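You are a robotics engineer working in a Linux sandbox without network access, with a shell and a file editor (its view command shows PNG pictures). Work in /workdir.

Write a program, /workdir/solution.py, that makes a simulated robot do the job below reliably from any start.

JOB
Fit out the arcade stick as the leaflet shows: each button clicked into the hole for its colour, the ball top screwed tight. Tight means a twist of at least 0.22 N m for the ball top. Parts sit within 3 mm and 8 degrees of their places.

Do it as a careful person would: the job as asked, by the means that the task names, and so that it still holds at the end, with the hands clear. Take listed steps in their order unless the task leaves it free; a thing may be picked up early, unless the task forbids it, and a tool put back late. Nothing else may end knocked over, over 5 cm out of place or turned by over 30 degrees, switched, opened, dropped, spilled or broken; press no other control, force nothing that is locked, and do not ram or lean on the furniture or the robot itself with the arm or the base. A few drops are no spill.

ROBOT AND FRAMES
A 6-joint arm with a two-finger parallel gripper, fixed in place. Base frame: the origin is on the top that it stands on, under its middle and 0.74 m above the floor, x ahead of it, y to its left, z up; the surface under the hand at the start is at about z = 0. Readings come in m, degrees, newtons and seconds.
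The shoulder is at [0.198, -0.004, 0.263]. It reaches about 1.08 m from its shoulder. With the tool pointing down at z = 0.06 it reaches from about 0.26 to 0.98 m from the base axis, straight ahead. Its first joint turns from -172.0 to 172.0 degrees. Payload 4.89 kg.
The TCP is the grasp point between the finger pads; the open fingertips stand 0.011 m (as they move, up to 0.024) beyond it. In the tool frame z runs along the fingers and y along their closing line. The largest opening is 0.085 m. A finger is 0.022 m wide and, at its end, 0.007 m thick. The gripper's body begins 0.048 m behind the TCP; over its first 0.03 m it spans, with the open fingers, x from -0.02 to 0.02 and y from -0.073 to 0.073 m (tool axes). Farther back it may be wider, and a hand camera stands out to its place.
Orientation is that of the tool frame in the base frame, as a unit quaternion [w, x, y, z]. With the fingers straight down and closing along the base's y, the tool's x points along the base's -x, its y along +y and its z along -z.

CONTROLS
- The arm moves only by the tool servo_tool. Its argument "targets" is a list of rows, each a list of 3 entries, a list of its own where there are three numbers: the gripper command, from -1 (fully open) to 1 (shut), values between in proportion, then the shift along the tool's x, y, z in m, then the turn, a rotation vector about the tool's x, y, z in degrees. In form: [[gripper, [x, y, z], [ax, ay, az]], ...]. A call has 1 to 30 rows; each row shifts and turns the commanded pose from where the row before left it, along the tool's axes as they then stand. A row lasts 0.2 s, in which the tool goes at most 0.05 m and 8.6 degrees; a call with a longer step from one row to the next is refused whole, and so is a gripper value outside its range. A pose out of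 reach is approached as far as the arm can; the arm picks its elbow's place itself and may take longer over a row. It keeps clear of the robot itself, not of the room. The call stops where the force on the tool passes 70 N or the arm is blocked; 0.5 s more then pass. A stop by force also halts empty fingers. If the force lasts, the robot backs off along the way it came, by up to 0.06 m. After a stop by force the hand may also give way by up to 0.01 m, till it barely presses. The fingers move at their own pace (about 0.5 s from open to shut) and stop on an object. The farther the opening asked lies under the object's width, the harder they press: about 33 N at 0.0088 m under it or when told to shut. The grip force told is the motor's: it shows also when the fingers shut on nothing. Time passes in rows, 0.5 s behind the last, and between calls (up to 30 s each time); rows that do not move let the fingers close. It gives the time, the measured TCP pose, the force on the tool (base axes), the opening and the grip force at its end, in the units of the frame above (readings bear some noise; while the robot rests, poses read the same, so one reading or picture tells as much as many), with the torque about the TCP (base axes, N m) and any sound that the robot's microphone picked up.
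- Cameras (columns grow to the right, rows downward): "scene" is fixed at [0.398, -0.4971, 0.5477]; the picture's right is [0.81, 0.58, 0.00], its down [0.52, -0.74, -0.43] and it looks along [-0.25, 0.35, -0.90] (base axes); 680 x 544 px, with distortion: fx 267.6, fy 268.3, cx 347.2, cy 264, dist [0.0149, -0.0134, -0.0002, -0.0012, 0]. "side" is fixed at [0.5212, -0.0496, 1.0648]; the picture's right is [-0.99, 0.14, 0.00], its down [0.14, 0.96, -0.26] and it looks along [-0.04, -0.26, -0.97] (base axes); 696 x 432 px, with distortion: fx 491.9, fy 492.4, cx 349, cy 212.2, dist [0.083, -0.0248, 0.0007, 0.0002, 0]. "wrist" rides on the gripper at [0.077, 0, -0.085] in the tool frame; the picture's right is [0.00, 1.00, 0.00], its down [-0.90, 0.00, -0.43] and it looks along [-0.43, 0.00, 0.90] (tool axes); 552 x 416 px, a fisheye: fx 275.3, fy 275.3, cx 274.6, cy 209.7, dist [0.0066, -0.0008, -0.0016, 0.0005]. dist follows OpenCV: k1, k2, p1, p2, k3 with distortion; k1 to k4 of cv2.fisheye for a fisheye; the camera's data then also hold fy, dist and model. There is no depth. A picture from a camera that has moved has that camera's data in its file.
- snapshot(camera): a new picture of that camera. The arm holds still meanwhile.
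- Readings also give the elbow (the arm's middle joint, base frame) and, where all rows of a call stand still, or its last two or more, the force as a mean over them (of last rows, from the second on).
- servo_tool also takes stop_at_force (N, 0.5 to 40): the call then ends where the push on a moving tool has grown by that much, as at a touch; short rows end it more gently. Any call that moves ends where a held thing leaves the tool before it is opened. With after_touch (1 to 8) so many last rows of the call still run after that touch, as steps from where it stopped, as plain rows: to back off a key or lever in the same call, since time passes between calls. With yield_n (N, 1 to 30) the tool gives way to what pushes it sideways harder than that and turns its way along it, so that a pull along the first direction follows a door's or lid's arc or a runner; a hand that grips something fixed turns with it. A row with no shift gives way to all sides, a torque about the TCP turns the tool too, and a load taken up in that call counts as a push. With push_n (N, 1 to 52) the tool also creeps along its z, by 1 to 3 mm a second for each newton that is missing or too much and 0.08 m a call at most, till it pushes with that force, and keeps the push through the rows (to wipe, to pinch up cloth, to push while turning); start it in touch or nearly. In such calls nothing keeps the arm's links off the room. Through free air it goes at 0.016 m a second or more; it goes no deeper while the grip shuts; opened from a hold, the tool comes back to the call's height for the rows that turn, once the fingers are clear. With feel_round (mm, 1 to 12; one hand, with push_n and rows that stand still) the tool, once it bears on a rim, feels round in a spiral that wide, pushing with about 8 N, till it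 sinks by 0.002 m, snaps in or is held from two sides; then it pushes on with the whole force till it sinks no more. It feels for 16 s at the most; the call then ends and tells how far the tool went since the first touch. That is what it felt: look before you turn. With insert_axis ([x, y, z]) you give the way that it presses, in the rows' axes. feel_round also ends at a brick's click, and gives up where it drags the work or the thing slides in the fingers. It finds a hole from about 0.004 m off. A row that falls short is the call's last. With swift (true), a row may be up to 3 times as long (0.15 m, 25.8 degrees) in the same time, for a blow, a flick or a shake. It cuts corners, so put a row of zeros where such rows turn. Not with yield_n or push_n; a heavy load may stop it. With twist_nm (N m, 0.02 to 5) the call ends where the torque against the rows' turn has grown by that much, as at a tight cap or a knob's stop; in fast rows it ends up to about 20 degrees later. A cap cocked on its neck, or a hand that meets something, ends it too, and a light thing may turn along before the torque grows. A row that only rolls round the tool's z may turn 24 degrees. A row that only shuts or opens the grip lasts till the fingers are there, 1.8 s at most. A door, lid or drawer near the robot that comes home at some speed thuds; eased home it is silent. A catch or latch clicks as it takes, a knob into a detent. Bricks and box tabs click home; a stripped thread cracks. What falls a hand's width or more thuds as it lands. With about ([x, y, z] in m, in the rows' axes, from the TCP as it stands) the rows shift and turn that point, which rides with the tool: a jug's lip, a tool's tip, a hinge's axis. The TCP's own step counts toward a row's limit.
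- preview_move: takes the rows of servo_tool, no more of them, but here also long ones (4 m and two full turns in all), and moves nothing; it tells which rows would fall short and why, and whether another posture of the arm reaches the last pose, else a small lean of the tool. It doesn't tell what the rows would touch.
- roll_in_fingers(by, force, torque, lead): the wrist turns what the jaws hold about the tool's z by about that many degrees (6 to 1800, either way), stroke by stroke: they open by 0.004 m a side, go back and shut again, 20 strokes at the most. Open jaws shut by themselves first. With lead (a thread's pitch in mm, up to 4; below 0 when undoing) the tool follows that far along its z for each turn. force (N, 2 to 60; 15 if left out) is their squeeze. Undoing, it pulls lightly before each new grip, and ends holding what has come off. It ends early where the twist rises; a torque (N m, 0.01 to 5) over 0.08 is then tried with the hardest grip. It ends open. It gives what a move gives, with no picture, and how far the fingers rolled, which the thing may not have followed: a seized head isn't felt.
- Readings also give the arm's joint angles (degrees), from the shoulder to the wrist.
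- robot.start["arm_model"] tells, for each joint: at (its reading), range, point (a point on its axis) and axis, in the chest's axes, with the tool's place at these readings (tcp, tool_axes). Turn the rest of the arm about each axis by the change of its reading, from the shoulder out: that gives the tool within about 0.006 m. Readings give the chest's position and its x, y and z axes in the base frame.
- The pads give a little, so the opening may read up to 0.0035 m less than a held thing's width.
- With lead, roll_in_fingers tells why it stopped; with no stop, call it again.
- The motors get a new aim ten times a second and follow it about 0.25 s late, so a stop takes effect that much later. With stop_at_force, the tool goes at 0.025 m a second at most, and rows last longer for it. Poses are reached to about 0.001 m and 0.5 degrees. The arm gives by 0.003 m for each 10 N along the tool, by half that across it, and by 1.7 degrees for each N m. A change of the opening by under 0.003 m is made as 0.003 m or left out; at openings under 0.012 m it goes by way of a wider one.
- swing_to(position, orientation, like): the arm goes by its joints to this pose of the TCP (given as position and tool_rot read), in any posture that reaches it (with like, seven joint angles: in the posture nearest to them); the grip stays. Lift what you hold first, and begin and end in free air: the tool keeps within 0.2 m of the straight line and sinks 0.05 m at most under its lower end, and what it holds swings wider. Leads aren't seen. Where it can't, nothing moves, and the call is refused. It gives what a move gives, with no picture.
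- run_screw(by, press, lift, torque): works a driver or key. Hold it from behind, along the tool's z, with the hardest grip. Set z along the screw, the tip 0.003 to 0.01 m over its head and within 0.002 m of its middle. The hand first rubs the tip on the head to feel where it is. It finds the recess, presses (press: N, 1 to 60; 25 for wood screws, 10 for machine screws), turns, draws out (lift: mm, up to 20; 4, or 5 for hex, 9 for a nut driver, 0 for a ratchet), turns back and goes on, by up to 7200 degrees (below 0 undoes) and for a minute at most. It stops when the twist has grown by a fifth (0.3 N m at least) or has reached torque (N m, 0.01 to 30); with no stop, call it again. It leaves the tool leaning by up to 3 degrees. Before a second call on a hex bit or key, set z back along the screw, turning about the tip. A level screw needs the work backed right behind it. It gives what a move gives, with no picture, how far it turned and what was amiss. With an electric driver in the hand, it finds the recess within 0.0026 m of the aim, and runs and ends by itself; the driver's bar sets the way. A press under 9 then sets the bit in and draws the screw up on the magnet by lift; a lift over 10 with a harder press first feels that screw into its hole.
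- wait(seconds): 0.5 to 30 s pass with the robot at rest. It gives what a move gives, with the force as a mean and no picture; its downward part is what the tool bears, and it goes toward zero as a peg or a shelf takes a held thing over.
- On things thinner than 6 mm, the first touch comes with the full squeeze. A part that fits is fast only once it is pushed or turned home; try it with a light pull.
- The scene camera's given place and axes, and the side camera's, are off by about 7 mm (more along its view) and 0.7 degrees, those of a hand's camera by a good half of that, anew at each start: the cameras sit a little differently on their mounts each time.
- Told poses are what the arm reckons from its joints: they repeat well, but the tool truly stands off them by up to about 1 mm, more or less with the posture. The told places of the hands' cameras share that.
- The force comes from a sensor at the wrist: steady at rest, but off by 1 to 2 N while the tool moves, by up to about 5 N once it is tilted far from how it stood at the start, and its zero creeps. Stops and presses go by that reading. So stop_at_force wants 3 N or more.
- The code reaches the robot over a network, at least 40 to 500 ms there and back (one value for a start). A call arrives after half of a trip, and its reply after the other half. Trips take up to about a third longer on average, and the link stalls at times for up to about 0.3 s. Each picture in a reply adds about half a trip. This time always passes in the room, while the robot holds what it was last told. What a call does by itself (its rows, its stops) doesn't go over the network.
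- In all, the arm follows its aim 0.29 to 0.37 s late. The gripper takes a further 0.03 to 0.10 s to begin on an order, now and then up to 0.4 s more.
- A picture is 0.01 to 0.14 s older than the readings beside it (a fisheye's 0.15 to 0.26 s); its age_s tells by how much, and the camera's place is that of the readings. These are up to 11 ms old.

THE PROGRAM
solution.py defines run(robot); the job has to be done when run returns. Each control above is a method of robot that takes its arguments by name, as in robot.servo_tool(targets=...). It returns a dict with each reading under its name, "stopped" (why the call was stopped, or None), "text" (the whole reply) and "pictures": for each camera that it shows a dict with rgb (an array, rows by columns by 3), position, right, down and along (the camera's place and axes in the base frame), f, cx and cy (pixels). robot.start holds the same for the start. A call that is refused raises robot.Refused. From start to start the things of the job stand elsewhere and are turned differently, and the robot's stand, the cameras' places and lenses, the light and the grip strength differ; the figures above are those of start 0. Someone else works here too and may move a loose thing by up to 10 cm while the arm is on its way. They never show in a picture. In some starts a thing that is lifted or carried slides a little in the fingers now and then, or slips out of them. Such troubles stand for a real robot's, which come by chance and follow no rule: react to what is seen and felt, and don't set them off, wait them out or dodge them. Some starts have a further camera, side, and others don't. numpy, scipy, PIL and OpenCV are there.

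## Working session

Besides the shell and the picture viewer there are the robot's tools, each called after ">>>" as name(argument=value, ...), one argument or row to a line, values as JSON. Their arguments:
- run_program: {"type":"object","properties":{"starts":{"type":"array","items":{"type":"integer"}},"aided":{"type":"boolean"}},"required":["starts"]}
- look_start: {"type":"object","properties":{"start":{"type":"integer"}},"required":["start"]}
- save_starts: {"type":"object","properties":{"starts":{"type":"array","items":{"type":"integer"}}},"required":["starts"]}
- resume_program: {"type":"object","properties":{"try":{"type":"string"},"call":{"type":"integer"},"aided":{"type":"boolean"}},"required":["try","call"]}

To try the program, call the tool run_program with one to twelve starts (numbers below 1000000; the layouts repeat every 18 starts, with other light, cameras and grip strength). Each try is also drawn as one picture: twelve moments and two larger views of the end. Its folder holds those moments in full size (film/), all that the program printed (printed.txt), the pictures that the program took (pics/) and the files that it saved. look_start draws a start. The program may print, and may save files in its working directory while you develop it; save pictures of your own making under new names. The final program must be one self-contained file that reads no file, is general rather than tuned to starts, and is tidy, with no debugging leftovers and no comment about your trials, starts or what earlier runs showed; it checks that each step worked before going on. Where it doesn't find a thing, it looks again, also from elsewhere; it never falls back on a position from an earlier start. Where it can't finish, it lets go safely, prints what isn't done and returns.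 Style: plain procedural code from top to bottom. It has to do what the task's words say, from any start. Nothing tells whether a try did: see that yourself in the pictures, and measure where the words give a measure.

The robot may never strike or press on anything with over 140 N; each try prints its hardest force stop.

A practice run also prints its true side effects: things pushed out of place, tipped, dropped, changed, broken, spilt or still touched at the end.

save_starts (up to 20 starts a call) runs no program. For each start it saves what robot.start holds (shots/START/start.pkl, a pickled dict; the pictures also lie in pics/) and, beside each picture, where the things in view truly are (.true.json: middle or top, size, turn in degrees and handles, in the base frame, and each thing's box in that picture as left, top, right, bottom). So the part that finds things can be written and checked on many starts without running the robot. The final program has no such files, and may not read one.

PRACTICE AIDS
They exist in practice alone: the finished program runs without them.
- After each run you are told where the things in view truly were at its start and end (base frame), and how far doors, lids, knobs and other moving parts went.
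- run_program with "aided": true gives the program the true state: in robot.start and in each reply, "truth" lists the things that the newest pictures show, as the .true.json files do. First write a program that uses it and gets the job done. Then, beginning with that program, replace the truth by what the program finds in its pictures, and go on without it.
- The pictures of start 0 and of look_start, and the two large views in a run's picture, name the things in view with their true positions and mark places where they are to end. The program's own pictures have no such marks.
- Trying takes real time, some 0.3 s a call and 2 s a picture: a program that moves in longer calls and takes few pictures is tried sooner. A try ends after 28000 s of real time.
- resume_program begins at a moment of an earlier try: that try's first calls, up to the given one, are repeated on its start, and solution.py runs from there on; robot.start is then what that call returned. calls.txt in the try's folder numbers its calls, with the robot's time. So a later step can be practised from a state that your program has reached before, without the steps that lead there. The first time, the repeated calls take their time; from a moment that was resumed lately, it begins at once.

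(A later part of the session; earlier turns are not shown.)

```bash
cd /workdir && cat src/5_case.py src/6_parts.py
```

```text
# ---------------------------------------------------------------- finding the case and calibrating the wrist camera

def board_guesses(pictures):
    """Likely middles of the green board, best first."""
    grid = plan_grid(np.array([0.0, 0.0, MAT_Z]), 1.3, 0.01)
    green, seen = np.zeros(grid.shape[:2], np.float32), np.zeros(grid.shape[:2], np.float32)
    for picture in pictures:
        view = make_view(picture)
        hue, saturation, value = cv2.split(cv2.cvtColor(cv2.blur(view.rgb, (3, 3)), cv2.COLOR_RGB2HSV))
        pixels = project(view, grid)
        green += sample(ramp(np.abs(hue - 135), 45, 35) * ramp(saturation, 0.15, 0.25) * ramp(value, 0.08, 0.15), pixels)
        seen += sample(ramp(value, 0.08, 0.15), pixels)
    green /= np.maximum(seen, 1)
    best = np.full(green.shape, -np.inf)
    for heading in range(0, 180, 10):
        x, y, _ = np.moveaxis(np.abs(plan_grid(np.zeros(3), 0.45, 0.01) @ turn(UP, heading)), -1, 0)
        on_board, on_case = (x < BOARD_HALF[0]) & (y < BOARD_HALF[1]), (x < CASE_HALF[0]) & (y < CASE_HALF[1])
        pattern = np.where(on_case, -1.0, np.where(on_board, 1.0, -0.5 * ((x < 0.40) & (y < 0.20))))
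        best = np.maximum(best, cv2.filter2D(green, -1, pattern.astype(np.float32), borderType=cv2.BORDER_CONSTANT))
    guesses = []
    while best.max() > 100 and len(guesses) < 3:
        guesses.append(grid[np.unravel_index(best.argmax(), best.shape)])
        best[np.linalg.norm(grid - guesses[-1], axis=-1) < 0.3] = 0
    return guesses


def match_holes(view, middle, half, headings):
    """The kit frame whose eight holes best match dark discs in a view, and how clear the match is."""
    cell = 0.0015
    grid = plan_grid(middle, half + 0.14, cell)
    shade = np.log(sample(view.rgb.mean(2), project(view, grid)) + 0.05)
    r = np.linalg.norm(plan_grid(np.zeros(3), 0.021, cell), axis=-1)
    disc, ring = (r < 0.0135).astype(np.float32), ((r > 0.0165) & (r < 0.020)).astype(np.float32)
    dark = np.clip(cv2.filter2D(shade, -1, ring / ring.sum() - disc / disc.sum()), -0.2, 1.5)
    dark = np.sign(dark) * np.sqrt(np.abs(dark))
    edge, best, kit = round(0.14 / cell), -np.inf, None
    size = len(grid) - 2 * edge
    for heading in headings:
        shifts = np.round(HOLES @ turn(UP, heading).T / cell).astype(int) + edge
        score = np.mean([dark[j:j + size, i:i + size] for i, j, _ in shifts], axis=0)
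        if score.max() > best:
            j, i = np.unravel_index(score.argmax(), score.shape)
            best, kit = score.max(), SimpleNamespace(origin=grid[j + edge, i + edge] - PANEL_Z * UP, heading=float(heading))
    return kit, best


def find_case(job):
    """Looks for the case where the fixed cameras suggest, then all round the robot."""
    fixed = [picture for name, picture in job.robot.start["pictures"].items() if name != "wrist"]
    bearing = np.degrees(np.arctan2(job.p[1], job.p[0]))
    sweep = [turn(UP, a) @ [0.55, 0, 0] for a in sorted(range(-105, 106, 35), key=lambda a: abs(a - bearing))]
    move_straight(job, np.array([*job.p[:2], 0.36]))
    for place in board_guesses(fixed) + sweep:
        flat = place * [1, 1, 0]
        above = unit(flat) * np.clip(np.linalg.norm(flat) - 0.05, 0.40, 0.65) + 0.36 * UP
        nearest = min(np.linalg.norm((job.p + t * (above - job.p))[:2]) for t in np.linspace(0, 1, 11))
        way = (line if nearest > 0.36 else arc)(job.aim_p, job.aim_axes, above, job.aim_axes)
        follow(job, way + way[-1:])
        kit, score = match_holes(look(job), flat + PANEL_Z * UP, 0.25, np.arange(0, 360, 3))
        if score > 0.65:
            return kit
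    raise Setback("the case was not found")


def hole_edges(view, kit, holes, reach):
    """Pixels on the rims of empty holes, with the index of the hole for each."""
    offsets = np.linspace(-reach, reach, 41)
    spokes = circle(32)[:, None] * (HOLE_RADIUS + offsets)[:, None]
    pixels = project(view, from_kit(kit, HOLES[holes, None, None] + spokes)).reshape(-1, len(offsets), 2)
    rise = cv2.blur(np.gradient(sample(view.light.mean(2), pixels, smooth=True), axis=1), (5, 1))
    peak = rise.argmax(1)
    good = (peak > 0) & (peak < len(offsets) - 1) & (rise.max(1) > 0.15 * np.median(rise.max(1)))
    good &= sample(view.free, pixels).min(1) > 0.5
    return pixels[np.arange(len(peak)), peak][good], np.repeat(holes, 32)[good]


def rim_misses(view, kit, pixels, holes):
    """How far outside their holes' rims the pixels' rays meet the panel."""
    direction = rays(view, pixels)
    hits = view.p + direction * ((kit.origin[2] + PANEL_Z - view.p[2]) / direction[:, 2:])
    return np.linalg.norm(to_kit(kit, hits) - HOLES[holes], axis=1) - HOLE_RADIUS


def fit_mount(views, kit, gaze):
    """Fits the kit frame and the camera's mount to the holes in several views. Also gives the typical miss in pixels."""
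    offset, eye = np.split(np.linalg.lstsq(np.vstack([np.hstack([np.eye(3), -view.tool_axes]) for view in views]),
                                           np.concatenate([view.tool_p - view.told_p for view in views]), rcond=None)[0], 2)
    mount = SimpleNamespace(eye=eye, gaze=gaze, offset=offset)

    def unpack(x):
        mount.shift, mount.spin = x[:3], x[3:6]
        for view in views:
            place_camera(view, mount)
        return SimpleNamespace(origin=kit.origin + x[6:9], heading=kit.heading + np.degrees(x[9]))

    def misses(x, edges):
        frame = unpack(x)
        rims = [(rim_misses(view, frame, *edge) - x[10]) * view.focal[0] / np.linalg.norm(view.p - from_kit(frame, HOLES[6]))
                for view, edge in zip(views, edges)]
        return np.concatenate([np.concatenate(rims) / 0.3, x[:3] / 0.004, x[3:6] / 0.007])

    x = np.zeros(11)
    unpack(x)
    seen = [match_holes(view, from_kit(kit, PANEL_Z * UP), 0.03, kit.heading + np.arange(-4, 4.1, 1))[0] for view in views]
    edges = [hole_edges(view, own, np.arange(8), 0.004) for view, own in zip(views, seen)]
    for reach in (0.003, 0.002, 0.0015, None):
        fit = least_squares(misses, x, args=(edges,), loss="soft_l1", x_scale=1e-3)
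        x = fit.x
        if reach:
            edges = [hole_edges(view, unpack(x), np.arange(8), reach) for view in views]
    return unpack(x), mount, np.median(np.abs(fit.fun)) * 0.3


def calibrate(job, overviews):
    """Views the holes from several sides to learn where the case stands and how the camera sits on the hand."""
    views = list(overviews)
    for distance in (0.21, 0.24, 0.19):
        stations = []
        for i in range(8):
            target = from_kit(job.kit, HOLES.mean(0) + [0.04 * (i % 3 - 1), 0, 0])
            poses = [camera_pose(job, target, job.kit.heading + 45 * i, pitch, distance) for pitch in np.roll([-15, 25], i)]
            stations += [pose for pose in poses if clearance(job, *pose, FULL_OPENING)[0] > 0.015][:1]
        stations.sort(key=lambda station: joints_for(*station)[5], reverse=bool(joints_for(job.p, job.axes)[5] > 0))
        for station in stations:
            if travel(job, *station):
                views.append(look(job))
        if len(views) >= len(overviews) + 4:
            kit, mount, miss = fit_mount(views, job.kit, job.mount.gaze)
            if miss < 0.5:
                job.kit, job.mount = kit, mount
                return
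    raise Setback("the case could not be measured")


def find_leaflet(job, views):
    """Finds the leaflet's foot by the step from wood to paper along its lower edges; keeps the old one if unclear."""
    pale = [1 - cv2.cvtColor(cv2.blur(view.rgb, (3, 3)), cv2.COLOR_RGB2HSV)[..., 1] for view in views]
    slope = np.array([0, np.sin(LEAFLET_LEAN), np.cos(LEAFLET_LEAN)])
    foot = np.linspace(-0.2, 0.2, 21)[:, None] * [1, 0, 0]
    sides = np.vstack([np.linspace(0.005, 0.14, 10)[:, None] * way + [s * LEAFLET_HALF, 0, 0] for s in (-1, 1) for way in (slope, [0, 1, 0])])
    edge, inward = np.vstack([foot, sides]), np.vstack([np.tile(slope, (len(foot), 1)), -np.sign(sides) * [1, 0, 0]])
    best = SimpleNamespace(origin=np.array([0, 0.19, 0]), heading=0.0, half=LEAFLET_HALF)
    for cell, counts, width in ((0.005, (32, 12, 8), 0.005), (0.001, (7, 7, 4), 0.002)):
        x, y = np.meshgrid(np.arange(-counts[0], counts[0] + 1), np.arange(-counts[1], counts[1] + 1))
        origins = best.origin + cell * np.column_stack([x.ravel(), y.ravel(), np.zeros(x.size)])
        headings = best.heading + 400 * cell * np.arange(-counts[2], counts[2] + 1)
        score = np.zeros((len(headings), len(origins)))
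        for i, heading in enumerate(headings):
            for view, image in zip(views, pale):
                inner, outer = (project(view, from_kit(job.kit, origins[:, None] + (edge + s * inward) @ turn(UP, heading).T))
                                for s in (width, -width))
                step = np.minimum(sample(image, inner) - sample(image, outer), 0.4)
                score[i] += np.mean(step * sample(view.free, inner) * sample(view.free, outer), axis=1) / len(views)
        i, j = np.unravel_index(score.argmax(), score.shape)
        best.origin, best.heading = origins[j], headings[i]
    if score.max() > 0.03:
        job.leaflet = best
    return score.max()  # DEV


# ---------------------------------------------------------------- measuring the loose parts

def likeness(view, colour):
    """An image that is near 1 where a view shows the colour."""
    if colour not in view.maps:
        hue, saturation, value = cv2.split(cv2.cvtColor(cv2.GaussianBlur(view.rgb, (0, 0), 0.7), cv2.COLOR_RGB2HSV))
        if colour == "white":
            like = ramp(saturation, 0.24, 0.14) * ramp(value, 0.12, 0.35)
            brightest = cv2.dilate(cv2.blur(like * value * view.free, (5, 5)), np.ones((41, 41)))
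            like *= 0.35 + 0.65 * ramp(value / (brightest + 1e-3), 0.65, 0.85)
        else:
            middle, width, least = HUES[colour]
            tint = ramp(np.abs((hue - middle + 180) % 360 - 180), width + 5, width - 4)
            like = tint * ramp(saturation, least - 0.08, least + 0.08) * ramp(value, 0.04, 0.1)
            brightest = cv2.dilate(cv2.blur(like * value, (3, 3)), np.ones((15, 15)))
            gloss = tint * ramp(saturation, 0.1, 0.2) * ramp(value / (brightest + 1e-3), 0.9, 1.05)
            like = np.maximum(like, gloss * ramp(cv2.blur(like, (11, 11)), 0.08, 0.16))
        view.maps[colour] = (like * view.free).astype(np.float32)
    return view.maps[colour]


def surface(kind, p, axis):
    """Points on each convex piece of a part."""
    return [p + np.vstack([radius * circle(40) + height * UP for radius, height in piece]) @ frame_along(axis).T
            for piece in SHAPES[kind].pieces]


def outline(view, kind, p, axis):
    """Points of a part that lie on its silhouette, their pixels, and the outward directions in the picture."""
    hulls = []
    for points in surface(kind, p, axis):
        pixels = project(view, points)
        order = cv2.convexHull(pixels.astype(np.float32), returnPoints=False)[:, 0]
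        order = np.append(order, order[0])
        sides = np.diff(pixels[order], axis=0)
        hulls.append((points[order], pixels[order], unit(sides[:, ::-1] * [1, -1]), np.linalg.norm(sides, axis=1)))
    found = []
    for hull in hulls:
        points, _, normals, lengths = hull
        place = np.interp(np.linspace(0, lengths.sum(), 64, endpoint=False), np.append(0, np.cumsum(lengths)), np.arange(len(points)))
        i = place.astype(int)
        points, normals = points[i] + (place - i)[:, None] * (points[i + 1] - points[i]), normals[i]
        pixels = project(view, points)
        outside = np.ones(len(pixels), bool)
        for other in hulls:
            if other is not hull:
                outside &= (pixels @ other[2].T - dot(other[1][:-1], other[2])).max(1) > 0.1
        found.append(np.hstack([points, pixels, normals])[outside])
    if kind == "washer":
        points = p + WASHER_BORE * circle(24) @ frame_along(axis).T
        pixels = project(view, points)
        found.append(np.hstack([points, pixels, unit(project(view, p) - pixels)]))
    return np.split(np.vstack(found), [3, 5], axis=1)


def edge_evidence(view, colour, pixels, normals, reach):
    """Along each normal, in half pixels to either side: how much it looks like the part's edge, and how steep the light is."""
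    steps = np.arange(-2 * reach - 6, 2 * reach + 7) / 2
    places = pixels[:, None] + steps[:, None] * normals[:, None]
    beside = normals[:, None, ::-1] * [1, -1]
    light = np.mean([sample(view.light, places + k * beside, smooth=True) for k in (-1, 0, 1)], axis=0).clip(0)
    shade = np.log(light + 0.01)
    change = shade[:, 7:-5] - shade[:, 5:-7]
    change = np.linalg.norm(change - 0.6 * change.mean(2, keepdims=True), axis=2)
    like = np.cumsum(sample(likeness(view, colour), places), axis=1)
    inner, outer = (like[:, 6:-6] - like[:, :-12]) / 6, (like[:, 11:-1] - like[:, 5:-7]) / 6
    evidence = 0.5 * (inner - outer) + change / (change + 0.12) * (1 - 0.7 * outer)
    steep = np.linalg.norm(light[:, 7:-5] - light[:, 5:-7], axis=2)
    return evidence, steep, sample(view.free, places).min(1) > 0.5


def peak_places(values):
    """For each row: where its peak lies, in pixels from the middle, and whether it lies inside the row."""
    top = values.argmax(1)
    i = np.clip(top, 1, values.shape[1] - 2)
    before, peak, after = (values[np.arange(len(i)), i + k] for k in (-1, 0, 1))
    between = np.clip(0.5 * (after - before) / (2 * peak - before - after + 1e-9), -1, 1)
    return (i + between - values.shape[1] // 2) / 2, top == i


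def fit_outline(views, kind, colour, p, axis, slack, frame=np.eye(3), reaches=(8, 6, 4, 3, 2, 2)):
    """Moves a part's model until its silhouettes lie on the edges in the views.

    `slack` tells how far it may be expected to shift along (m) and turn about (rad) the axes of `frame`.
    """
    moved = np.zeros(6)
    for reach in reaches:
        normal_matrix, pull = np.diag(1 / np.square(slack)), -moved / np.square(slack)
        for view in views:
            points, pixels, normals = outline(view, kind, p, axis)
            evidence, steep, seen = edge_evidence(view, colour, pixels, normals, reach)
            near = np.exp(-np.linspace(-1, 1, evidence.shape[1]) ** 2 / 3)
            miss, inside = peak_places(near * (evidence if reach > 2 else steep))
            weight = seen * inside * evidence.max(1).clip(0) ** 2 / (1 + (miss / (0.3 * reach)) ** 2) / 0.5
            motions = np.stack([0 * points + column for column in frame.T] + [np.cross(column, points - p) for column in frame.T])
            slopes = dot(project(view, points + 1e-5 * motions) - pixels, normals) / 1e-5
            normal_matrix, pull = normal_matrix + (slopes * weight) @ slopes.T, pull + (slopes * weight) @ miss
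        step = np.linalg.solve(normal_matrix, pull)
        moved += step
        p, axis = p + frame @ step[:3], Rotation.from_rotvec(frame @ step[3:]).apply(axis)
    scores = []
    for view in views:
        evidence, steep, seen = edge_evidence(view, colour, *outline(view, kind, p, axis)[1:], 2)
        agreement = evidence[:, 2:-2].max(1) / (1 + peak_places(steep)[0] ** 2)
        scores.append(agreement[seen].sum() / max(seen.sum(), 12))
    return SimpleNamespace(kind=kind, colour=colour, p=p, axis=axis, score=np.mean(scores), least=min(scores))


def floor_height(job, points):
    """The height of the table, the mat or the panel under points."""
    flat = np.abs(to_kit(job.kit, points)[..., :2])
    return job.kit.origin[2] + np.where((flat < CASE_HALF).all(-1), PANEL_Z, np.where((flat < BOARD_HALF).all(-1), MAT_Z, 0))


def clear_view(job, view, points):
    """For points: is nothing of the case or the leaflet in front of them, nor the leaflet right behind?"""
    eye, local = to_kit(job.kit, view.p), to_kit(job.kit, points)
    fall = (local - eye) / np.maximum(eye[2] - local[..., 2:], 1e-3)
    at_panel = eye + fall * (eye[2] - PANEL_Z)
    behind_case = (local[..., 2] < PANEL_Z) & (np.abs(at_panel[..., :2]) < CASE_HALF).all(-1)
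    heights = np.linspace(0, LEAFLET_TOP, 12)
    on_leaflet = np.min([leaflet_distance(job.leaflet, eye + fall * (eye[2] - z)) for z in heights if z < eye[2]], axis=0) < 0.002
    return ~behind_case & ~on_leaflet


def find_blobs(job, views, colours, middle, half):
    """Patches of the colours, of about a part's size, in a square of the work top; the clearest first."""
    cell = 0.0025
    grid = plan_grid(middle, half + 0.035, cell)
    grid[..., 2] = floor_height(job, grid) + 0.018
    pixels = [project(view, grid) for view in views]
    weights = [sample(view.free, place) * clear_view(job, view, grid) * unit(view.p - grid)[..., 2].clip(0) ** 10
               / np.linalg.norm(view.p - grid, axis=-1) ** 4 for view, place in zip(views, pixels)]
    total = np.sum(weights, axis=0) + 1e-3
    r = np.linalg.norm(plan_grid(np.zeros(3), 0.035, cell), axis=-1)
    blobs = []
    for colour in colours:
        plan = np.sum([weight * sample(likeness(view, colour), place) for view, place, weight in zip(views, pixels, weights)], axis=0) / total
        kind = "sleeve" if colour == "brass" else "button"
        patterns = [(r < SHAPES[kind].radius, np.abs(r / SHAPES[kind].radius - 1.8) < 0.25)]
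        if colour == "white":
            plan = ramp(plan, 0.2, 0.9)
            patterns.append((np.abs(r - 0.0135) < 0.005, (np.abs(r - 0.027) < 0.002) | (r < 0.005)))
        score = np.max([cv2.filter2D(plan, -1, on / on.sum() - 1.5 * off / off.sum()) for on, off in patterns], axis=0)
        score[np.abs(grid - middle)[..., :2].max(-1) > half] = 0
        while score.max() > 0.15:
            peak = np.unravel_index(score.argmax(), score.shape)
            blobs.append(SimpleNamespace(kind=kind, colour=colour, p=grid[peak], axis=UP, score=score[peak], measured=False, fitted=False))
            score[np.linalg.norm(grid - grid[peak], axis=-1) < 0.027] = 0
    return sorted(blobs, key=lambda blob: -blob.score)


def overview(job, stations):
    """Pictures from high above places on the work top, given in the kit frame."""
    set_opening(job, FULL_OPENING)
    views = [go_and_look(job, from_kit(job.kit, [x, y, 0]), (0.42, 0.36, 0.30), (20, 10, 35, 50)) for x, y in stations]
    return [view for view in views if view is not None]


def list_parts(job, views, half=0.5):
    """Lists the loose parts anew from overviews: of each colour the clearest patches, as many as are still wanted.

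    The other patches are kept as doubts.
    """
    job.parts, job.doubts, job.listed_at = [part for part in job.parts if part.fitted], [], job.reading["time_s"]
    wanted = [colour for _, colour, _ in STEPS[len(job.parts):]]
    for blob in find_blobs(job, views, set(wanted), job.kit.origin, half):
        if all(np.linalg.norm((blob.p - part.p)[:2]) > 0.022 for part in job.parts):
            if blob.colour in wanted:
                wanted.remove(blob.colour)
                job.parts.append(blob)
            else:
                job.doubts.append(blob)
    print("listed", [(part.colour, part.p.round(3), round(float(part.score), 2)) for part in job.parts if not part.fitted])  # DEV


def survey(job, stations, half=0.5):
    views = overview(job, stations)
    find_leaflet(job, views[:3])
    list_parts(job, views, half)


def best_fits(job, views, part, middle):
    """Fits of each kind of part with this colour, in each way it may rest, to a patch; the best first."""
    fits = []
    for kind in {kind for kind, own, _ in STEPS if own == part.colour}:
        shape = SHAPES[kind]
        axes = {"button": [UP, -UP, *circle(8)], "sleeve": [UP, *circle(12)[:6]], "washer": [UP, *unit(circle(6) + 1.4 * UP)], "ball": []}[kind]
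        for axis, give in [(UP, 1e-5)] + [(axis, 0.5) for axis in axes]:
            fit = fit_outline(views, kind, part.colour, middle - (shape.low + shape.high) / 2 * axis, axis, [0.01] * 3 + [give] * 3,
                              reaches=(12, 9, 6, 4, 3, 2, 2))
            if kind in ("sleeve", "washer") and fit.axis[2] < 0:
                fit.axis = -fit.axis
            if give < 0.1 or angle_between(fit.axis, UP) > 7:
                gap = room_distance(job, np.vstack(surface(kind, fit.p, fit.axis)), job.parts).min() * (kind in ("button", "sleeve"))
                fit.score += 0.04 * (give < 0.1) - 0.1 * ramp(abs(gap), 0.0015, 0.004)
                fits.append(fit)
    return sorted(fits, key=lambda fit: -fit.score)


def bore_direction(views, centre):
    """The direction of the ball's threaded hole, seen as a dark spot, and how clear the spot is."""
    count = 3000
    z, a = np.linspace(-1, 1, count), np.arange(count) * np.pi * (3 - np.sqrt(5))
    directions = np.column_stack([np.sqrt(1 - z * z) * np.cos(a), np.sqrt(1 - z * z) * np.sin(a), z])
    pattern = np.vstack([0.0015 * circle(6), 0.0055 * circle(12)]) - SHAPES["ball"].low * UP
    points = centre + np.array([pattern @ frame_along(direction).T for direction in directions])
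    contrast, weight = np.zeros(count), np.zeros(count)
    for view in views:
        pixels = project(view, points)
        red = np.log(sample(view.rgb[..., 0], pixels) + 0.03)
        facing = ramp(directions @ unit(view.p - centre), 0.35, 0.6) * sample(view.free, pixels).min(1)
        contrast += facing * (np.percentile(red[:, 6:], 20, axis=1) - red[:, :6].mean(1))
        weight += facing
    contrast /= np.maximum(weight, 0.7)
    return directions[contrast.argmax()], contrast.max()


def crossing(eyes, points):
    """The point nearest to the lines from the eyes through the points."""
    across = [np.eye(3) - np.outer(way, way) + 0.003 * np.eye(3) for way in unit(np.subtract(points, eyes))]
    return np.linalg.solve(sum(across), sum(matrix @ point for matrix, point in zip(across, points)))


def measure(job, part):
    """Looks at a part from two or more sides to learn its kind, place and axis. Tells whether it is there."""
    set_opening(job, FULL_OPENING)
    views, patches, best = [], [], None
    for _ in range(4):
        pitches = (-30, -10, 5, 25, 45) if best is not None and best.kind == "ball" else (-10, 5, 25, 45)
        view = go_and_look(job, part.p, (0.19, 0.23, 0.28), pitches, views, (part,))
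        blobs = [] if view is None else find_blobs(job, [view], [part.colour], part.p, 0.03)
        if not blobs:
            break
        views.append(view)
        patches.append(blobs[0].p)
        if len(views) == 1:
            part.p, part.measured = blobs[0].p, False
            continue
        fits = best_fits(job, views, part, crossing([view.p for view in views], patches))
        best = fits[0]
        rivals = [fit.score for fit in fits if fit.kind != best.kind or angle_between(fit.axis, best.axis) > 25]
        sure = best.least > 0.5 and best.score > max(rivals, default=0) + 0.08
        if best.kind == "ball":
            bore, clearness = bore_direction(views, best.p)
            raised = best.p[2] + SHAPES["ball"].low - floor_height(job, best.p)
            print("ball", raised, bore, clearness)  # DEV
            if clearness > 0.25:
                best.axis = -bore
            elif raised > 0.0015 or job.ball_in_doubt:
                best.axis = unit((best.p - SHOULDER) * [-1, -1, 0])
            sure = sure and len(views) > 2 and (clearness > 0.25 or raised < 0.0009)
        if sure or best.score < 0.3:
            break
    print("measure", part.colour, len(views), best and (best.kind, best.p, best.axis, np.round([best.least] + [fit.score for fit in fits[:3]], 2)))  # DEV
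    if best is None or best.score < 0.5 or best.least < 0.3:
        return False
    part.kind, part.p, part.axis, part.measured = best.kind, best.p, best.axis, True
    return True


def find_part(job, kind, colour):
    """A loose part of this kind and colour, freshly measured. Searches ever more widely."""
    for stations, half, doubts in (([], 0, 0), (NEAR_STATIONS, 0.5, 2), (NEAR_STATIONS + FAR_STATIONS, 0.7, 6)):
        if stations:
            survey(job, stations, half)
        listed = [part for part in job.parts if part.colour == colour and not part.fitted and (part.kind == kind or not part.measured)]
        listed.sort(key=lambda part: (not part.measured, (to_kit(job.kit, part.p)[0] > 0) != (kind == "button")))
        for part in listed + [blob for blob in job.doubts if blob.colour == colour][:doubts]:
            found = measure(job, part)
            job.parts = [other for other in job.parts if other.fitted or np.linalg.norm(other.p - part.p) > 0.018] + found * [part]
            if found and part.kind == kind:
                return part
            if not found and not stations:
                break
    raise Setback(f"no {colour} {kind} was found")
```

```bash
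cd /workdir && cat src/7_hand.py src/8_fit.py dev/wrap.py dev/build.sh dev/lg.sh
```

```text
# ---------------------------------------------------------------- taking and setting down

def open_width(kind):
    return 2 * SHAPES[kind].radius + 0.011


def hold_poses(kind, p, frames, lean, depth, aside):
    """Tool poses that hold a part at p; `frames` have the part's axis as z and the fingers' closing line as y."""
    shape = SHAPES[kind]
    axes = frames @ tool_axes(0, lean)
    return p + shape.grip * frames[..., 2] - axes @ [aside, 0, tip_reach(2 * shape.radius) - depth], axes


def ways_to_hold(kind):
    """Holds as (lean, depth, aside), each with its cost.

    The pads close on the part's axis, `depth` behind the fingertips and `aside` from their middle. A washer that lies
    flat is taken with the pads' corners, from just above, and the hand feels its way down from there.
    """
    leans = [0, *np.outer([10, 20, 30, 42, 54, 66, 78, 90, 105, 120, 135], [1, -1]).ravel()]
    holds = [((lean, SHAPES[kind].depths[0], 0), 0) for lean in leans]
    if kind == "washer":
        return holds + [((lean, -0.001, -np.sign(lean) * 0.011), 50) for lean in (20, -20)]
    holds += [((lean, SHAPES[kind].depths[1], 0), 30) for lean in leans]
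    return holds + [((lean, 0.003, -np.sign(lean) * 0.006), 50) for lean in leans]


def stroke_gap(job, kind, p, axes, ignore):
    """Clearance of the fingers, open and closed on a part, at tool poses, and of the open hand on its way there."""
    gaps = [clearance(job, p, axes, 2 * SHAPES[kind].radius, ignore)]
    gaps += [clearance(job, p - back * axes[..., 2], axes, open_width(kind), ignore) for back in (0, 0.015, 0.03, STAND_OFF)]
    return np.min(gaps, axis=0)


def tightness(gap):
    """A cost that grows as a clearance shrinks."""
    return np.where(gap > 0.0004, 60 * ramp(gap, 0.003, 0) + 25 * ramp(gap, 0.008, 0), np.inf)


def resting_places(job, part, tilt):
    """Free places on the panel or the mat for a part with this tilt, as (reference point, cost)."""
    shape = SHAPES[part.kind]
    height = {0: -shape.low}.get(tilt, shape.radius)
    on_panel = [(x, y) for x in (-0.12, -0.05) for y in (-0.06, 0.06)] + [(0.03, -0.075), (0.10, -0.07)]
    on_mat = [(s * x, y) for s in (-1, 1) for x in (0.21, 0.25, 0.29) for y in (-0.09, -0.045, 0, 0.045, 0.09)]
    spots = from_kit(job.kit, np.column_stack([on_panel + on_mat, np.zeros(len(on_panel + on_mat))]))
    spots[:, 2] = floor_height(job, spots)
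    rings = spots[:, None] + np.vstack([r * circle(12) for r in (0, 0.012, 0.024, 0.036)]) + 0.008 * UP
    free = room_distance(job, rings, (part,)).min(1) > 0.0065
    panel_cost = 5 if tilt == 0 else 60
    places = [(spot + height * UP, panel_cost * (i < len(on_panel)) + 10 * np.linalg.norm(spot - part.p))
              for i, spot in enumerate(spots) if free[i]]
    return sorted(places, key=lambda place: place[1])[:12]


def plan_release(job, part, hold, places, tilt, wrist):
    """The best tool pose to hold the part at one of the places, tilted so, as (cost, p, axes)."""
    frames = turn(UP, np.arange(0, 360, 15)) @ turn([0, 1, 0], np.copysign(tilt, hold[0]))
    best = (np.inf, None, None)
    for place, cost in places:
        p, axes = hold_poses(part.kind, place, frames, *hold)
        q = joints_for(p, axes)
        cost = cost + tightness(stroke_gap(job, part.kind, p, axes, (part, "shaft") if tilt == 0 and len(places) == 1 else (part,)))
        cost += 0.01 * angle_between(axes[..., 2], -UP) ** 2 + np.nan_to_num(2 * np.abs(q[:, 5] - wrist) + 20 * np.abs(np.cos(q[:, 4])))
        if cost.min() < best[0]:
            best = (cost.min(), p[cost.argmin()], axes[cost.argmin()])
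    return best


def release_point(kind, seat):
    """Where a part's reference point is when the hand lets go of it at its seat."""
    return seat + {"button": 0.013, "sleeve": 0.001, "washer": 0.008, "ball": 0.007}[kind] * UP


def plan_move(job, part, seat):
    """How to take a part: so that it can go to its seat at once, else so that it can be set down more handily."""
    shape = SHAPES[part.kind]
    frames = frame_along(part.axis) @ turn(UP, np.arange(0, 360, 10))
    if part.axis[2] < 0.99:
        level = unit(np.cross(UP, part.axis + 1e-6))
        frames = np.column_stack([np.cross(level, part.axis), level, part.axis]) @ turn(UP, np.arange(0, 360, 10))
    lying = {"button": 84, "sleeve": 90, "washer": 0, "ball": 45}[part.kind]
    wrist = joints_for(job.p, job.axes)[5]
    options = []
    for hold, extra in ways_to_hold(part.kind):
        p, axes = hold_poses(part.kind, part.p, frames, *hold)
        tool_tilt = angle_between(axes[..., 2], -UP)
        p, axes, tool_tilt = p[tool_tilt < 68], axes[tool_tilt < 68], tool_tilt[tool_tilt < 68]
        if len(p):
            cost = tightness(stroke_gap(job, part.kind, p, axes, (part,))) + extra + 0.01 * tool_tilt ** 2 + 0.5 * abs(hold[0])
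            cost += np.nan_to_num(2 * np.abs(joints_for(p, axes)[:, 5] - wrist)) + 40 * np.abs(axes[:, 2, 1])
            options.append((cost.min(), hold, p[cost.argmin()], axes[cost.argmin()]))
    best = SimpleNamespace(cost=np.inf)
    for cost, hold, p, axes in sorted(options, key=lambda option: option[0]):
        goals = [(0, [(release_point(part.kind, seat), 0)], 0)] if abs(hold[0]) <= shape.lean else []
        goals += [(60, None, 0), (200, None, lying)]
        for extra, places, tilt in goals:
            if cost + extra < best.cost:
                more, end_p, end_axes = plan_release(job, part, hold, places or resting_places(job, part, tilt), tilt, joints_for(p, axes)[5])
                if cost + extra + more < best.cost:
                    best = SimpleNamespace(cost=cost + extra + more, hold=hold, p=p, axes=axes, direct=places is not None,
                                           end_p=end_p, end_axes=end_axes)
    print("plan", part.kind, part.colour, round(best.cost), np.isfinite(best.cost) and (best.hold, best.direct, "tilt", angle_between(best.axes[:, 2], -UP).round(), to_kit(job.kit, best.end_p), angle_between(best.end_axes[:, 2], -UP).round()))  # DEV
    return best if np.isfinite(best.cost) else None


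def holding(job):
    """Do the fingers press on something of about the held part's width?"""
    return job.reading["grip_force"] > 8 and -0.0045 < job.reading["opening"] - 2 * SHAPES[job.held.kind].radius < 0.003


def others_in_place(job, view, part):
    """Does a view show the part's loose neighbours where they are thought to be?"""
    for other in job.parts:
        near = other is not part and not other.fitted and np.linalg.norm(other.p - part.p) < 0.16 and other.score > 0.4
        if near and in_sight(job, view.p[None], other.p, (other,))[0]:
            pixels = project(view, other.p + np.vstack([r * circle(8) for r in (0.003, 0.008, 0.014)]))[None]
            if sample(view.free, pixels).min() > 0.5 and sample(likeness(view, other.colour), pixels).mean() < 0.05:
                return False
    return True


def reach_for(job, part, plan):
    """Brings the open fingers round a part, after a last look that it and its neighbours have stayed put."""
    set_opening(job, open_width(part.kind))
    if not travel(job, plan.p - STAND_OFF * plan.axes[:, 2], plan.axes):
        raise Setback("the way to the part was not free")
    view = look(job)
    seen = fit_outline([view], part.kind, part.colour, part.p, part.axis, [0.01, 0.01, 1e-4, 1e-5, 1e-5, 1e-5], reaches=(5, 3, 2, 2))
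    print("before grasp", (seen.p - part.p) * 1e3, round(seen.score, 2))  # DEV
    if seen.score < 0.4 or np.linalg.norm(seen.p - part.p) > 0.003:
        raise Setback("the part has moved")
    if job.reading["time_s"] > job.listed_at + 45 and not others_in_place(job, view, part):
        survey(job, NEAR_STATIONS)
        raise Setback("another part has moved")
    goal, part.p = plan.p + seen.p - part.p, seen.p
    aim_here(job)
    move_straight(job, goal - 0.034 * plan.axes[:, 2], plan.axes)
    if not feel_to(job, goal):
        raise Setback("the fingers met something")
    settle(job, goal, plan.axes)


def take(job, part, plan):
    """Takes hold of a part and lifts it."""
    reach_for(job, part, plan)
    squeezes = [0.010]
    if plan.hold[1] < 0:
        set_opening(job, 0.042)
        feel_to(job, job.aim_p - 0.007 * UP, 3.0)
        move_straight(job, job.aim_p - 0.002 * UP)
        squeezes = [0.001, 0.005]
    for squeeze in squeezes:
        set_opening(job, 2 * SHAPES[part.kind].radius - squeeze)
        stand_still(job, 2)
    job.held = part
    view = look(job)
    part.offset, part.held_axis = (part.p - job.p) @ job.axes * [1, 0, 1], unit(part.axis @ job.axes * [1, 0, 1])
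    part.taken_at = (job.p, plan.axes)
    if not holding(job):
        job.held = None
        raise Setback("the grip is not on the part")
    fit_in_hand(job, view)  # DEV
    rises = [0.05 * UP, -0.05 * plan.axes[:, 2]]
    gaps = [way_gap(job, line(job.p, plan.axes, job.p + rise, plan.axes, 0.01)[2:], job.reading["opening"], (part,)).min() for rise in rises]
    if not move_straight(job, job.aim_p + rises[np.minimum(gaps, 0.004).argmax()], step=0.015) or not holding(job):
        raise Setback("the part was lost in lifting")


def held_point(job):
    return job.p + job.axes @ job.held.offset


def fit_in_hand(job, view):
    """Sees how the held part sits in the fingers."""
    part = job.held
    view.free = np.ones_like(view.free)
    give = 1e-5 if part.kind == "ball" else 0.1
    seen = fit_outline([view], part.kind, part.colour, held_point(job), job.axes @ part.held_axis,
                       [0.003, 0.0003, 0.003, 1e-5, give, 1e-5], job.axes, reaches=(8, 6, 4, 3, 2, 2))
    print("in hand", part.kind, ((seen.p - job.p) @ job.axes - part.offset) * 1e3, angle_between(seen.axis @ job.axes, part.held_axis).round(1), round(seen.score, 2))  # DEV
    return seen


def carry(job, p, axes):
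    """Carries the held part to a tool pose."""
    if not travel(job, p, axes) or not holding(job):
        raise Setback("the part did not get there")


def let_go(job):
    """Opens the fingers and draws them back along the tool."""
    part = job.held
    part.p, part.axis, job.held = held_point(job), job.axes @ part.held_axis, None
    set_opening(job, 2 * SHAPES[part.kind].radius + 0.007)
    stand_still(job)
    move_straight(job, job.aim_p - STAND_OFF * job.aim_axes[:, 2], step=0.015)


def set_down(job, p, axes):
    """Lowers the held part until it rests, and lets go."""
    carry(job, p + 0.03 * UP, axes)
    fit_in_hand(job, look(job))  # DEV
    aim_here(job)
    move_straight(job, p + 0.015 * UP, axes)
    feel_to(job, p - 0.006 * UP, 3.0)
    let_go(job)


def recover(job):
    """Gets the hand empty and into free air. A held part goes back to where it was taken from."""
    aim_here(job)
    if job.held is not None and holding(job):
        move_straight(job, job.p + 0.04 * UP, step=0.015)
        try:
            set_down(job, *job.held.taken_at)
        except Setback:
            if holding(job):
                feel_to(job, job.aim_p - job.aim_p[2] * UP)
                let_go(job)
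        job.held = None
    else:
        job.held = None
        set_opening(job, max(job.reading["opening"], 0.045))
        move_straight(job, job.aim_p - 0.04 * job.aim_axes[:, 2], step=0.015)


# ---------------------------------------------------------------- fitting the parts

def upright(axes):
    """The tool pointing straight down, with its fingers turned as they are."""
    return tool_axes(np.degrees(np.arctan2(-axes[0, 1], axes[1, 1])))


def line_up(job, point, axes):
    """Brings the held part's reference point, in free air, exactly to a point."""
    for gain in (1.0, 0.7, 0.7):
        aim_here(job)
        move_straight(job, job.p + gain * (point - axes @ job.held.offset - job.p), axes, step=0.015)
        view = look(job)
        print("line up", (held_point(job) - point) * 1e3)  # DEV
        if np.linalg.norm((held_point(job) - point)[:2]) < 0.0004:
            break
    fit_in_hand(job, view)  # DEV
    aim_here(job)


def lower_onto(job, plan, seat):
    """Carries the held part over its seat and lowers it there, feeling for the way if it catches."""
    kind = job.held.kind
    goal = release_point(kind, seat)
    entry = job.kit.origin[2] + PANEL_Z + SHAFT_HEIGHT * (kind != "button") - SHAPES[kind].low
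    carry(job, plan.end_p + (entry + 0.025 - goal[2]) * UP, plan.end_axes)
    fit_in_hand(job, look(job))  # DEV
    line_up(job, np.array([*goal[:2], entry + 0.005]), plan.end_axes)
    for _ in range(3):
        feel_to(job, job.aim_p + (goal[2] - held_point(job)[2]) * UP, 5.0)
        print("lowered", (held_point(job) - goal) * 1e3, bool(job.stopped), job.reading["force"])  # DEV
        if not holding(job):
            raise Setback("the part was lost")
        if held_point(job)[2] < goal[2] + 0.0015:
            return
        stand_still(job, 2, push_n=6, feel_round=4, insert_axis=(-UP @ job.axes).tolist())
        print("felt round", (held_point(job) - goal) * 1e3, job.stopped)  # DEV
        aim_here(job)
    job.ball_in_doubt = kind == "ball"
    raise Setback("the part did not go home")


def height_over_seat(view, kind, colour, seat):
    """How far above its seat a view shows a part; infinite if it is not there."""
    kind = "head" if kind == "button" else kind
    seen = fit_outline([view], kind, colour, seat, UP, [0.0007, 0.0007, 0.004, 1e-5, 1e-5, 1e-5], reaches=(8, 6, 4, 3, 2))
    inside = 0.7 * outline(view, kind, seen.p, UP)[1] + 0.3 * project(view, seen.p)
    filled = sample(likeness(view, colour), inside[None]).mean()
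    print("seat", kind, colour, (seen.p - seat) * 1e3, round(seen.score, 2), round(filled, 2))  # DEV
    return seen.p[2] - seat[2] if seen.score > 0.4 and filled > 0.3 else np.inf


def is_seated(job, kind, colour, seat, tolerance):
    """Looks whether a part sits at its seat: from where the hand is, if it is above it, then from other sides."""
    set_opening(job, FULL_OPENING)
    views = [look(job)] if np.linalg.norm((job.p - seat)[:2]) < 0.04 else []
    while not any(height_over_seat(view, kind, colour, seat) < tolerance for view in views[-1:]):
        view = go_and_look(job, seat + 0.01 * UP, (0.19, 0.23), (-10, 5), views) if len(views) < 3 else None
        if view is None:
            return False
        views.append(view)
    return True


def bring(job, kind, colour, seat):
    """Finds a part, stands it up or moves it into the open if need be, and lowers it onto its seat. It is still held then."""
    for _ in range(5):
        part = find_part(job, kind, colour)
        plan = plan_move(job, part, seat)
        if plan is None:
            raise Setback("no way was found to take the part")
        take(job, part, plan)
        if plan.direct:
            lower_onto(job, plan, seat)
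            return
        job.ball_in_doubt = False
        set_down(job, plan.end_p, plan.end_axes)
    raise Setback("the part could not be stood up")


def over_seat(job, p, opening):
    """Takes the upright hand to a place above the panel, turning it no more than it has to."""
    set_opening(job, opening)
    for spin in (0, 30, -30, 60, -60, 90, -90, 180):
        axes = turn(UP, spin) @ upright(job.axes)
        if clearance(job, p, axes, opening)[0] > 0.003 and travel(job, p, axes):
            return
    raise Setback("the way to the seat was not free")


def click_in(job, seat):
    """Presses a button that lies in its hole, with the shut fingertips, until it clicks."""
    top = seat + (SHAPES["button"].high + tip_reach(0)) * UP
    over_seat(job, top + 0.018 * UP, 0)
    feel_to(job, top - 0.004 * UP)
    loose = job.p[2]
    print("touch", (job.p - top) * 1e3)  # DEV
    for force in (20, 28, 36):
        feel_to(job, job.aim_p - 0.018 * UP, force)
        print("press", force, (job.p - top) * 1e3, job.heard.strip())  # DEV
        if "snap" in job.heard:
            break
    sunk = loose - job.p[2] > 0.0008 and job.p[2] < top[2] + 0.001
    move_straight(job, top + 0.04 * UP)
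    if "snap" not in job.heard and not sunk:
        raise Setback("the button did not click")


def roll_ball(job, by, torque):
    """Turns the ball top on by strokes. Tells whether the twist rose to the torque."""
    note_reading(job, job.robot.roll_in_fingers(by=by, force=20, torque=torque, lead=THREAD_PITCH))
    print("rolled", job.p, job.reading["fingers rolled"], job.stopped)  # DEV
    job.grip = 1 - 2 * job.reading["opening"] / FULL_OPENING
    aim_here(job)
    if "nothing" in str(job.stopped):
        raise Setback("the ball top is not in the fingers")
    return "torque asked" in str(job.stopped)


def screw_tight(job, seat):
    """Screws the ball top down the shaft until the twist stands well above the one asked for."""
    hold = (tip_reach(2 * BALL_RADIUS) - SHAPES["ball"].depths[0]) * UP
    if job.held is None:
        over_seat(job, seat + hold + STAND_OFF * UP, open_width("ball"))
        feel_to(job, seat + hold + 0.003 * UP)
    else:
        feel_to(job, job.aim_p - 0.006 * UP)
    job.held = None
    for torque in TIGHT * np.repeat([1.36, 1.15], [5, 2]):
        tight = roll_ball(job, 720, torque)
        settle(job, np.array([*seat[:2], job.p[2]]), upright(job.axes))
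        if tight:
            roll_ball(job, 30, torque)
            break
    move_straight(job, job.aim_p + STAND_OFF * UP, step=0.015)
    if not tight or not is_seated(job, "ball", "red", seat, 0.002):
        raise Setback("the ball top did not come tight at the end of its thread")


def do_step(job, kind, colour, seat):
    """Fits one part, beginning again after a setback. Tells whether it is done."""
    job.heard = ""
    tolerance = {"button": 0.006, "sleeve": 0.0025, "washer": 0.0025, "ball": 0.009}[kind]
    for attempt in range(8):
        print("\n==", kind, colour, job.reading["time_s"])  # DEV
        try:
            if attempt == 0 or not is_seated(job, kind, colour, seat, tolerance):
                bring(job, kind, colour, seat)
                if kind != "ball":
                    let_go(job)
                    if not is_seated(job, kind, colour, seat, tolerance):
                        raise Setback("the part is not at its seat")
            job.parts = [part for part in job.parts if part.fitted or np.linalg.norm((part.p - seat)[:2]) > 0.02]
            if kind == "button":
                click_in(job, seat)
            if kind == "ball":
                screw_tight(job, seat)
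            job.parts.append(SimpleNamespace(kind=kind, colour=colour, p=seat, axis=UP, measured=True, fitted=True))
            return True
        except Setback as setback:
            print(f"The {colour} {kind}: {setback}.")
            print("SETBACK", job.stopped)  # DEV
            recover(job)
    return False


# ---------------------------------------------------------------- the job

def start_job(robot):
    job = SimpleNamespace(robot=robot, heard="", grip=-1.0, held=None, parts=[], kit=None, ball_in_doubt=False,
                          leaflet=SimpleNamespace(origin=np.array([0, LEAFLET_FOOT, 0]), heading=0.0, half=LEAFLET_HALF + 0.1))
    note_reading(job, robot.start)
    aim_here(job)
    wrist = robot.start["pictures"]["wrist"]
    job.mount = SimpleNamespace(eye=(np.array(wrist["position"]) - job.p) @ job.axes, gaze=np.array(wrist["along"]) @ job.axes,
                                offset=np.zeros(3), shift=np.zeros(3), spin=np.zeros(3))
    return job


def run(robot):
    job, done = start_job(robot), 0
    try:
        job.kit = find_case(job)
        views = overview(job, NEAR_STATIONS)
        find_leaflet(job, views)
        calibrate(job, views)
        find_leaflet(job, views)
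        list_parts(job, views)
        print(job.kit, job.mount, job.leaflet, sep="\n")  # DEV
        for kind, colour, seat in STEPS:
            if not do_step(job, kind, colour, from_kit(job.kit, seat)):
                break
            done += 1
    except (Setback, robot.Refused) as trouble:
        print(f"Stopped: {trouble}.")
        recover(job)
    if job.kit is not None:
        travel(job, *pose_aloft(job.p, job.axes, 0.3))
    for kind, colour, _ in STEPS[done:]:
        print(f"Not done: the {colour} {kind}.")
    if done == len(STEPS):
        print("All parts are fitted and the ball top is tight.")


# ---- dev wrapper
import pickle, time, traceback, builtins
np.set_printoptions(precision=4, suppress=True, linewidth=200)
_LOG = open("log.txt", "w")
def print(*a, **k): builtins.print(*a, file=_LOG, flush=True)
class _Spy:
    def __init__(s, robot):
        s._r = robot; s.start = robot.start; s.Refused = robot.Refused; s.truth = robot.start.get("truth"); s.n = 0
    def __getattr__(s, name):
        f = getattr(s._r, name)
        def call(**k):
            r = f(**k); s.n += 1
            if name == "snapshot": s.truth = r.get("truth"); s.last = k["camera"]
            elif name != "preview_move":
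                extra = {a: b for a, b in r.items() if a not in ('time_s','position','tool_rot','force','torque','opening','grip_force','stopped','pictures','text','truth','joint angles','elbow','chest position','chest axes','arm_model',"joints allow a turn about the tool's z of",'mean force') and not a.startswith('stopped in')}
                builtins.print(s.n, name, len(k.get('targets', [])), {a: b for a, b in k.items() if a != 'targets'}, 't', r['time_s'], r['position'], 'F', r['force'], 'T', r['torque'], 'op', r['opening'], r['grip_force'], str(r['stopped'])[:90], extra, file=_CALLS, flush=True)
            return r
        return call
_CALLS = open("moves.txt", "w"); _VIEWS = open("views.pkl", "wb")
_look = look
_tag = [""]; _count = [0]
def look(job):
    v = _look(job)
    v.index = _count[0]; _count[0] += 1
    d = {k: x for k, x in vars(v).items() if k not in ("rgb", "light", "maps") and np.size(x) < 100}
    st = {k: getattr(job, k) for k in ("kit", "mount", "leaflet", "held", "aim_p", "aim_axes", "parts")}
    st["parts"] = [SimpleNamespace(**{k: x for k, x in vars(q).items() if k != "views"}) for q in st["parts"]]
    st["held"] = st["held"] and SimpleNamespace(**{k: x for k, x in vars(st["held"]).items() if k != "views"})
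    pickle.dump(dict(view=d, truth=job.robot.truth, tag=_tag[0] or "/".join(f.name for f in traceback.extract_stack()[-5:-1]), call=job.robot.n, t=job.reading["time_s"], **st), _VIEWS); _VIEWS.flush()
    return v
_run = run
def run(robot):
    t = time.time()
    try: _run(_Spy(robot))
    except Exception: traceback.print_exc(file=_LOG); _LOG.flush(); raise
    print("real time", round(time.time() - t), "cpu", round(time.process_time()))
#!/bin/sh
cd /workdir
if [ "$1" = final ]; then cat src/*.py > solution.py; else cat src/*.py $@ dev/wrap.py > solution.py; fi
python3 -m py_compile solution.py && wc -l solution.py
#!/bin/sh
sed 's/namespace//g; s/np.float64//g; s/np.float32//g; s/np.int64//g; s/array//g; s/  */ /g' $1/log.txt | grep -v '^ \[' | cut -c1-${2:-190}
```

```bash
cd /workdir && dev/build.sh
```

```text
1404 solution.py
```

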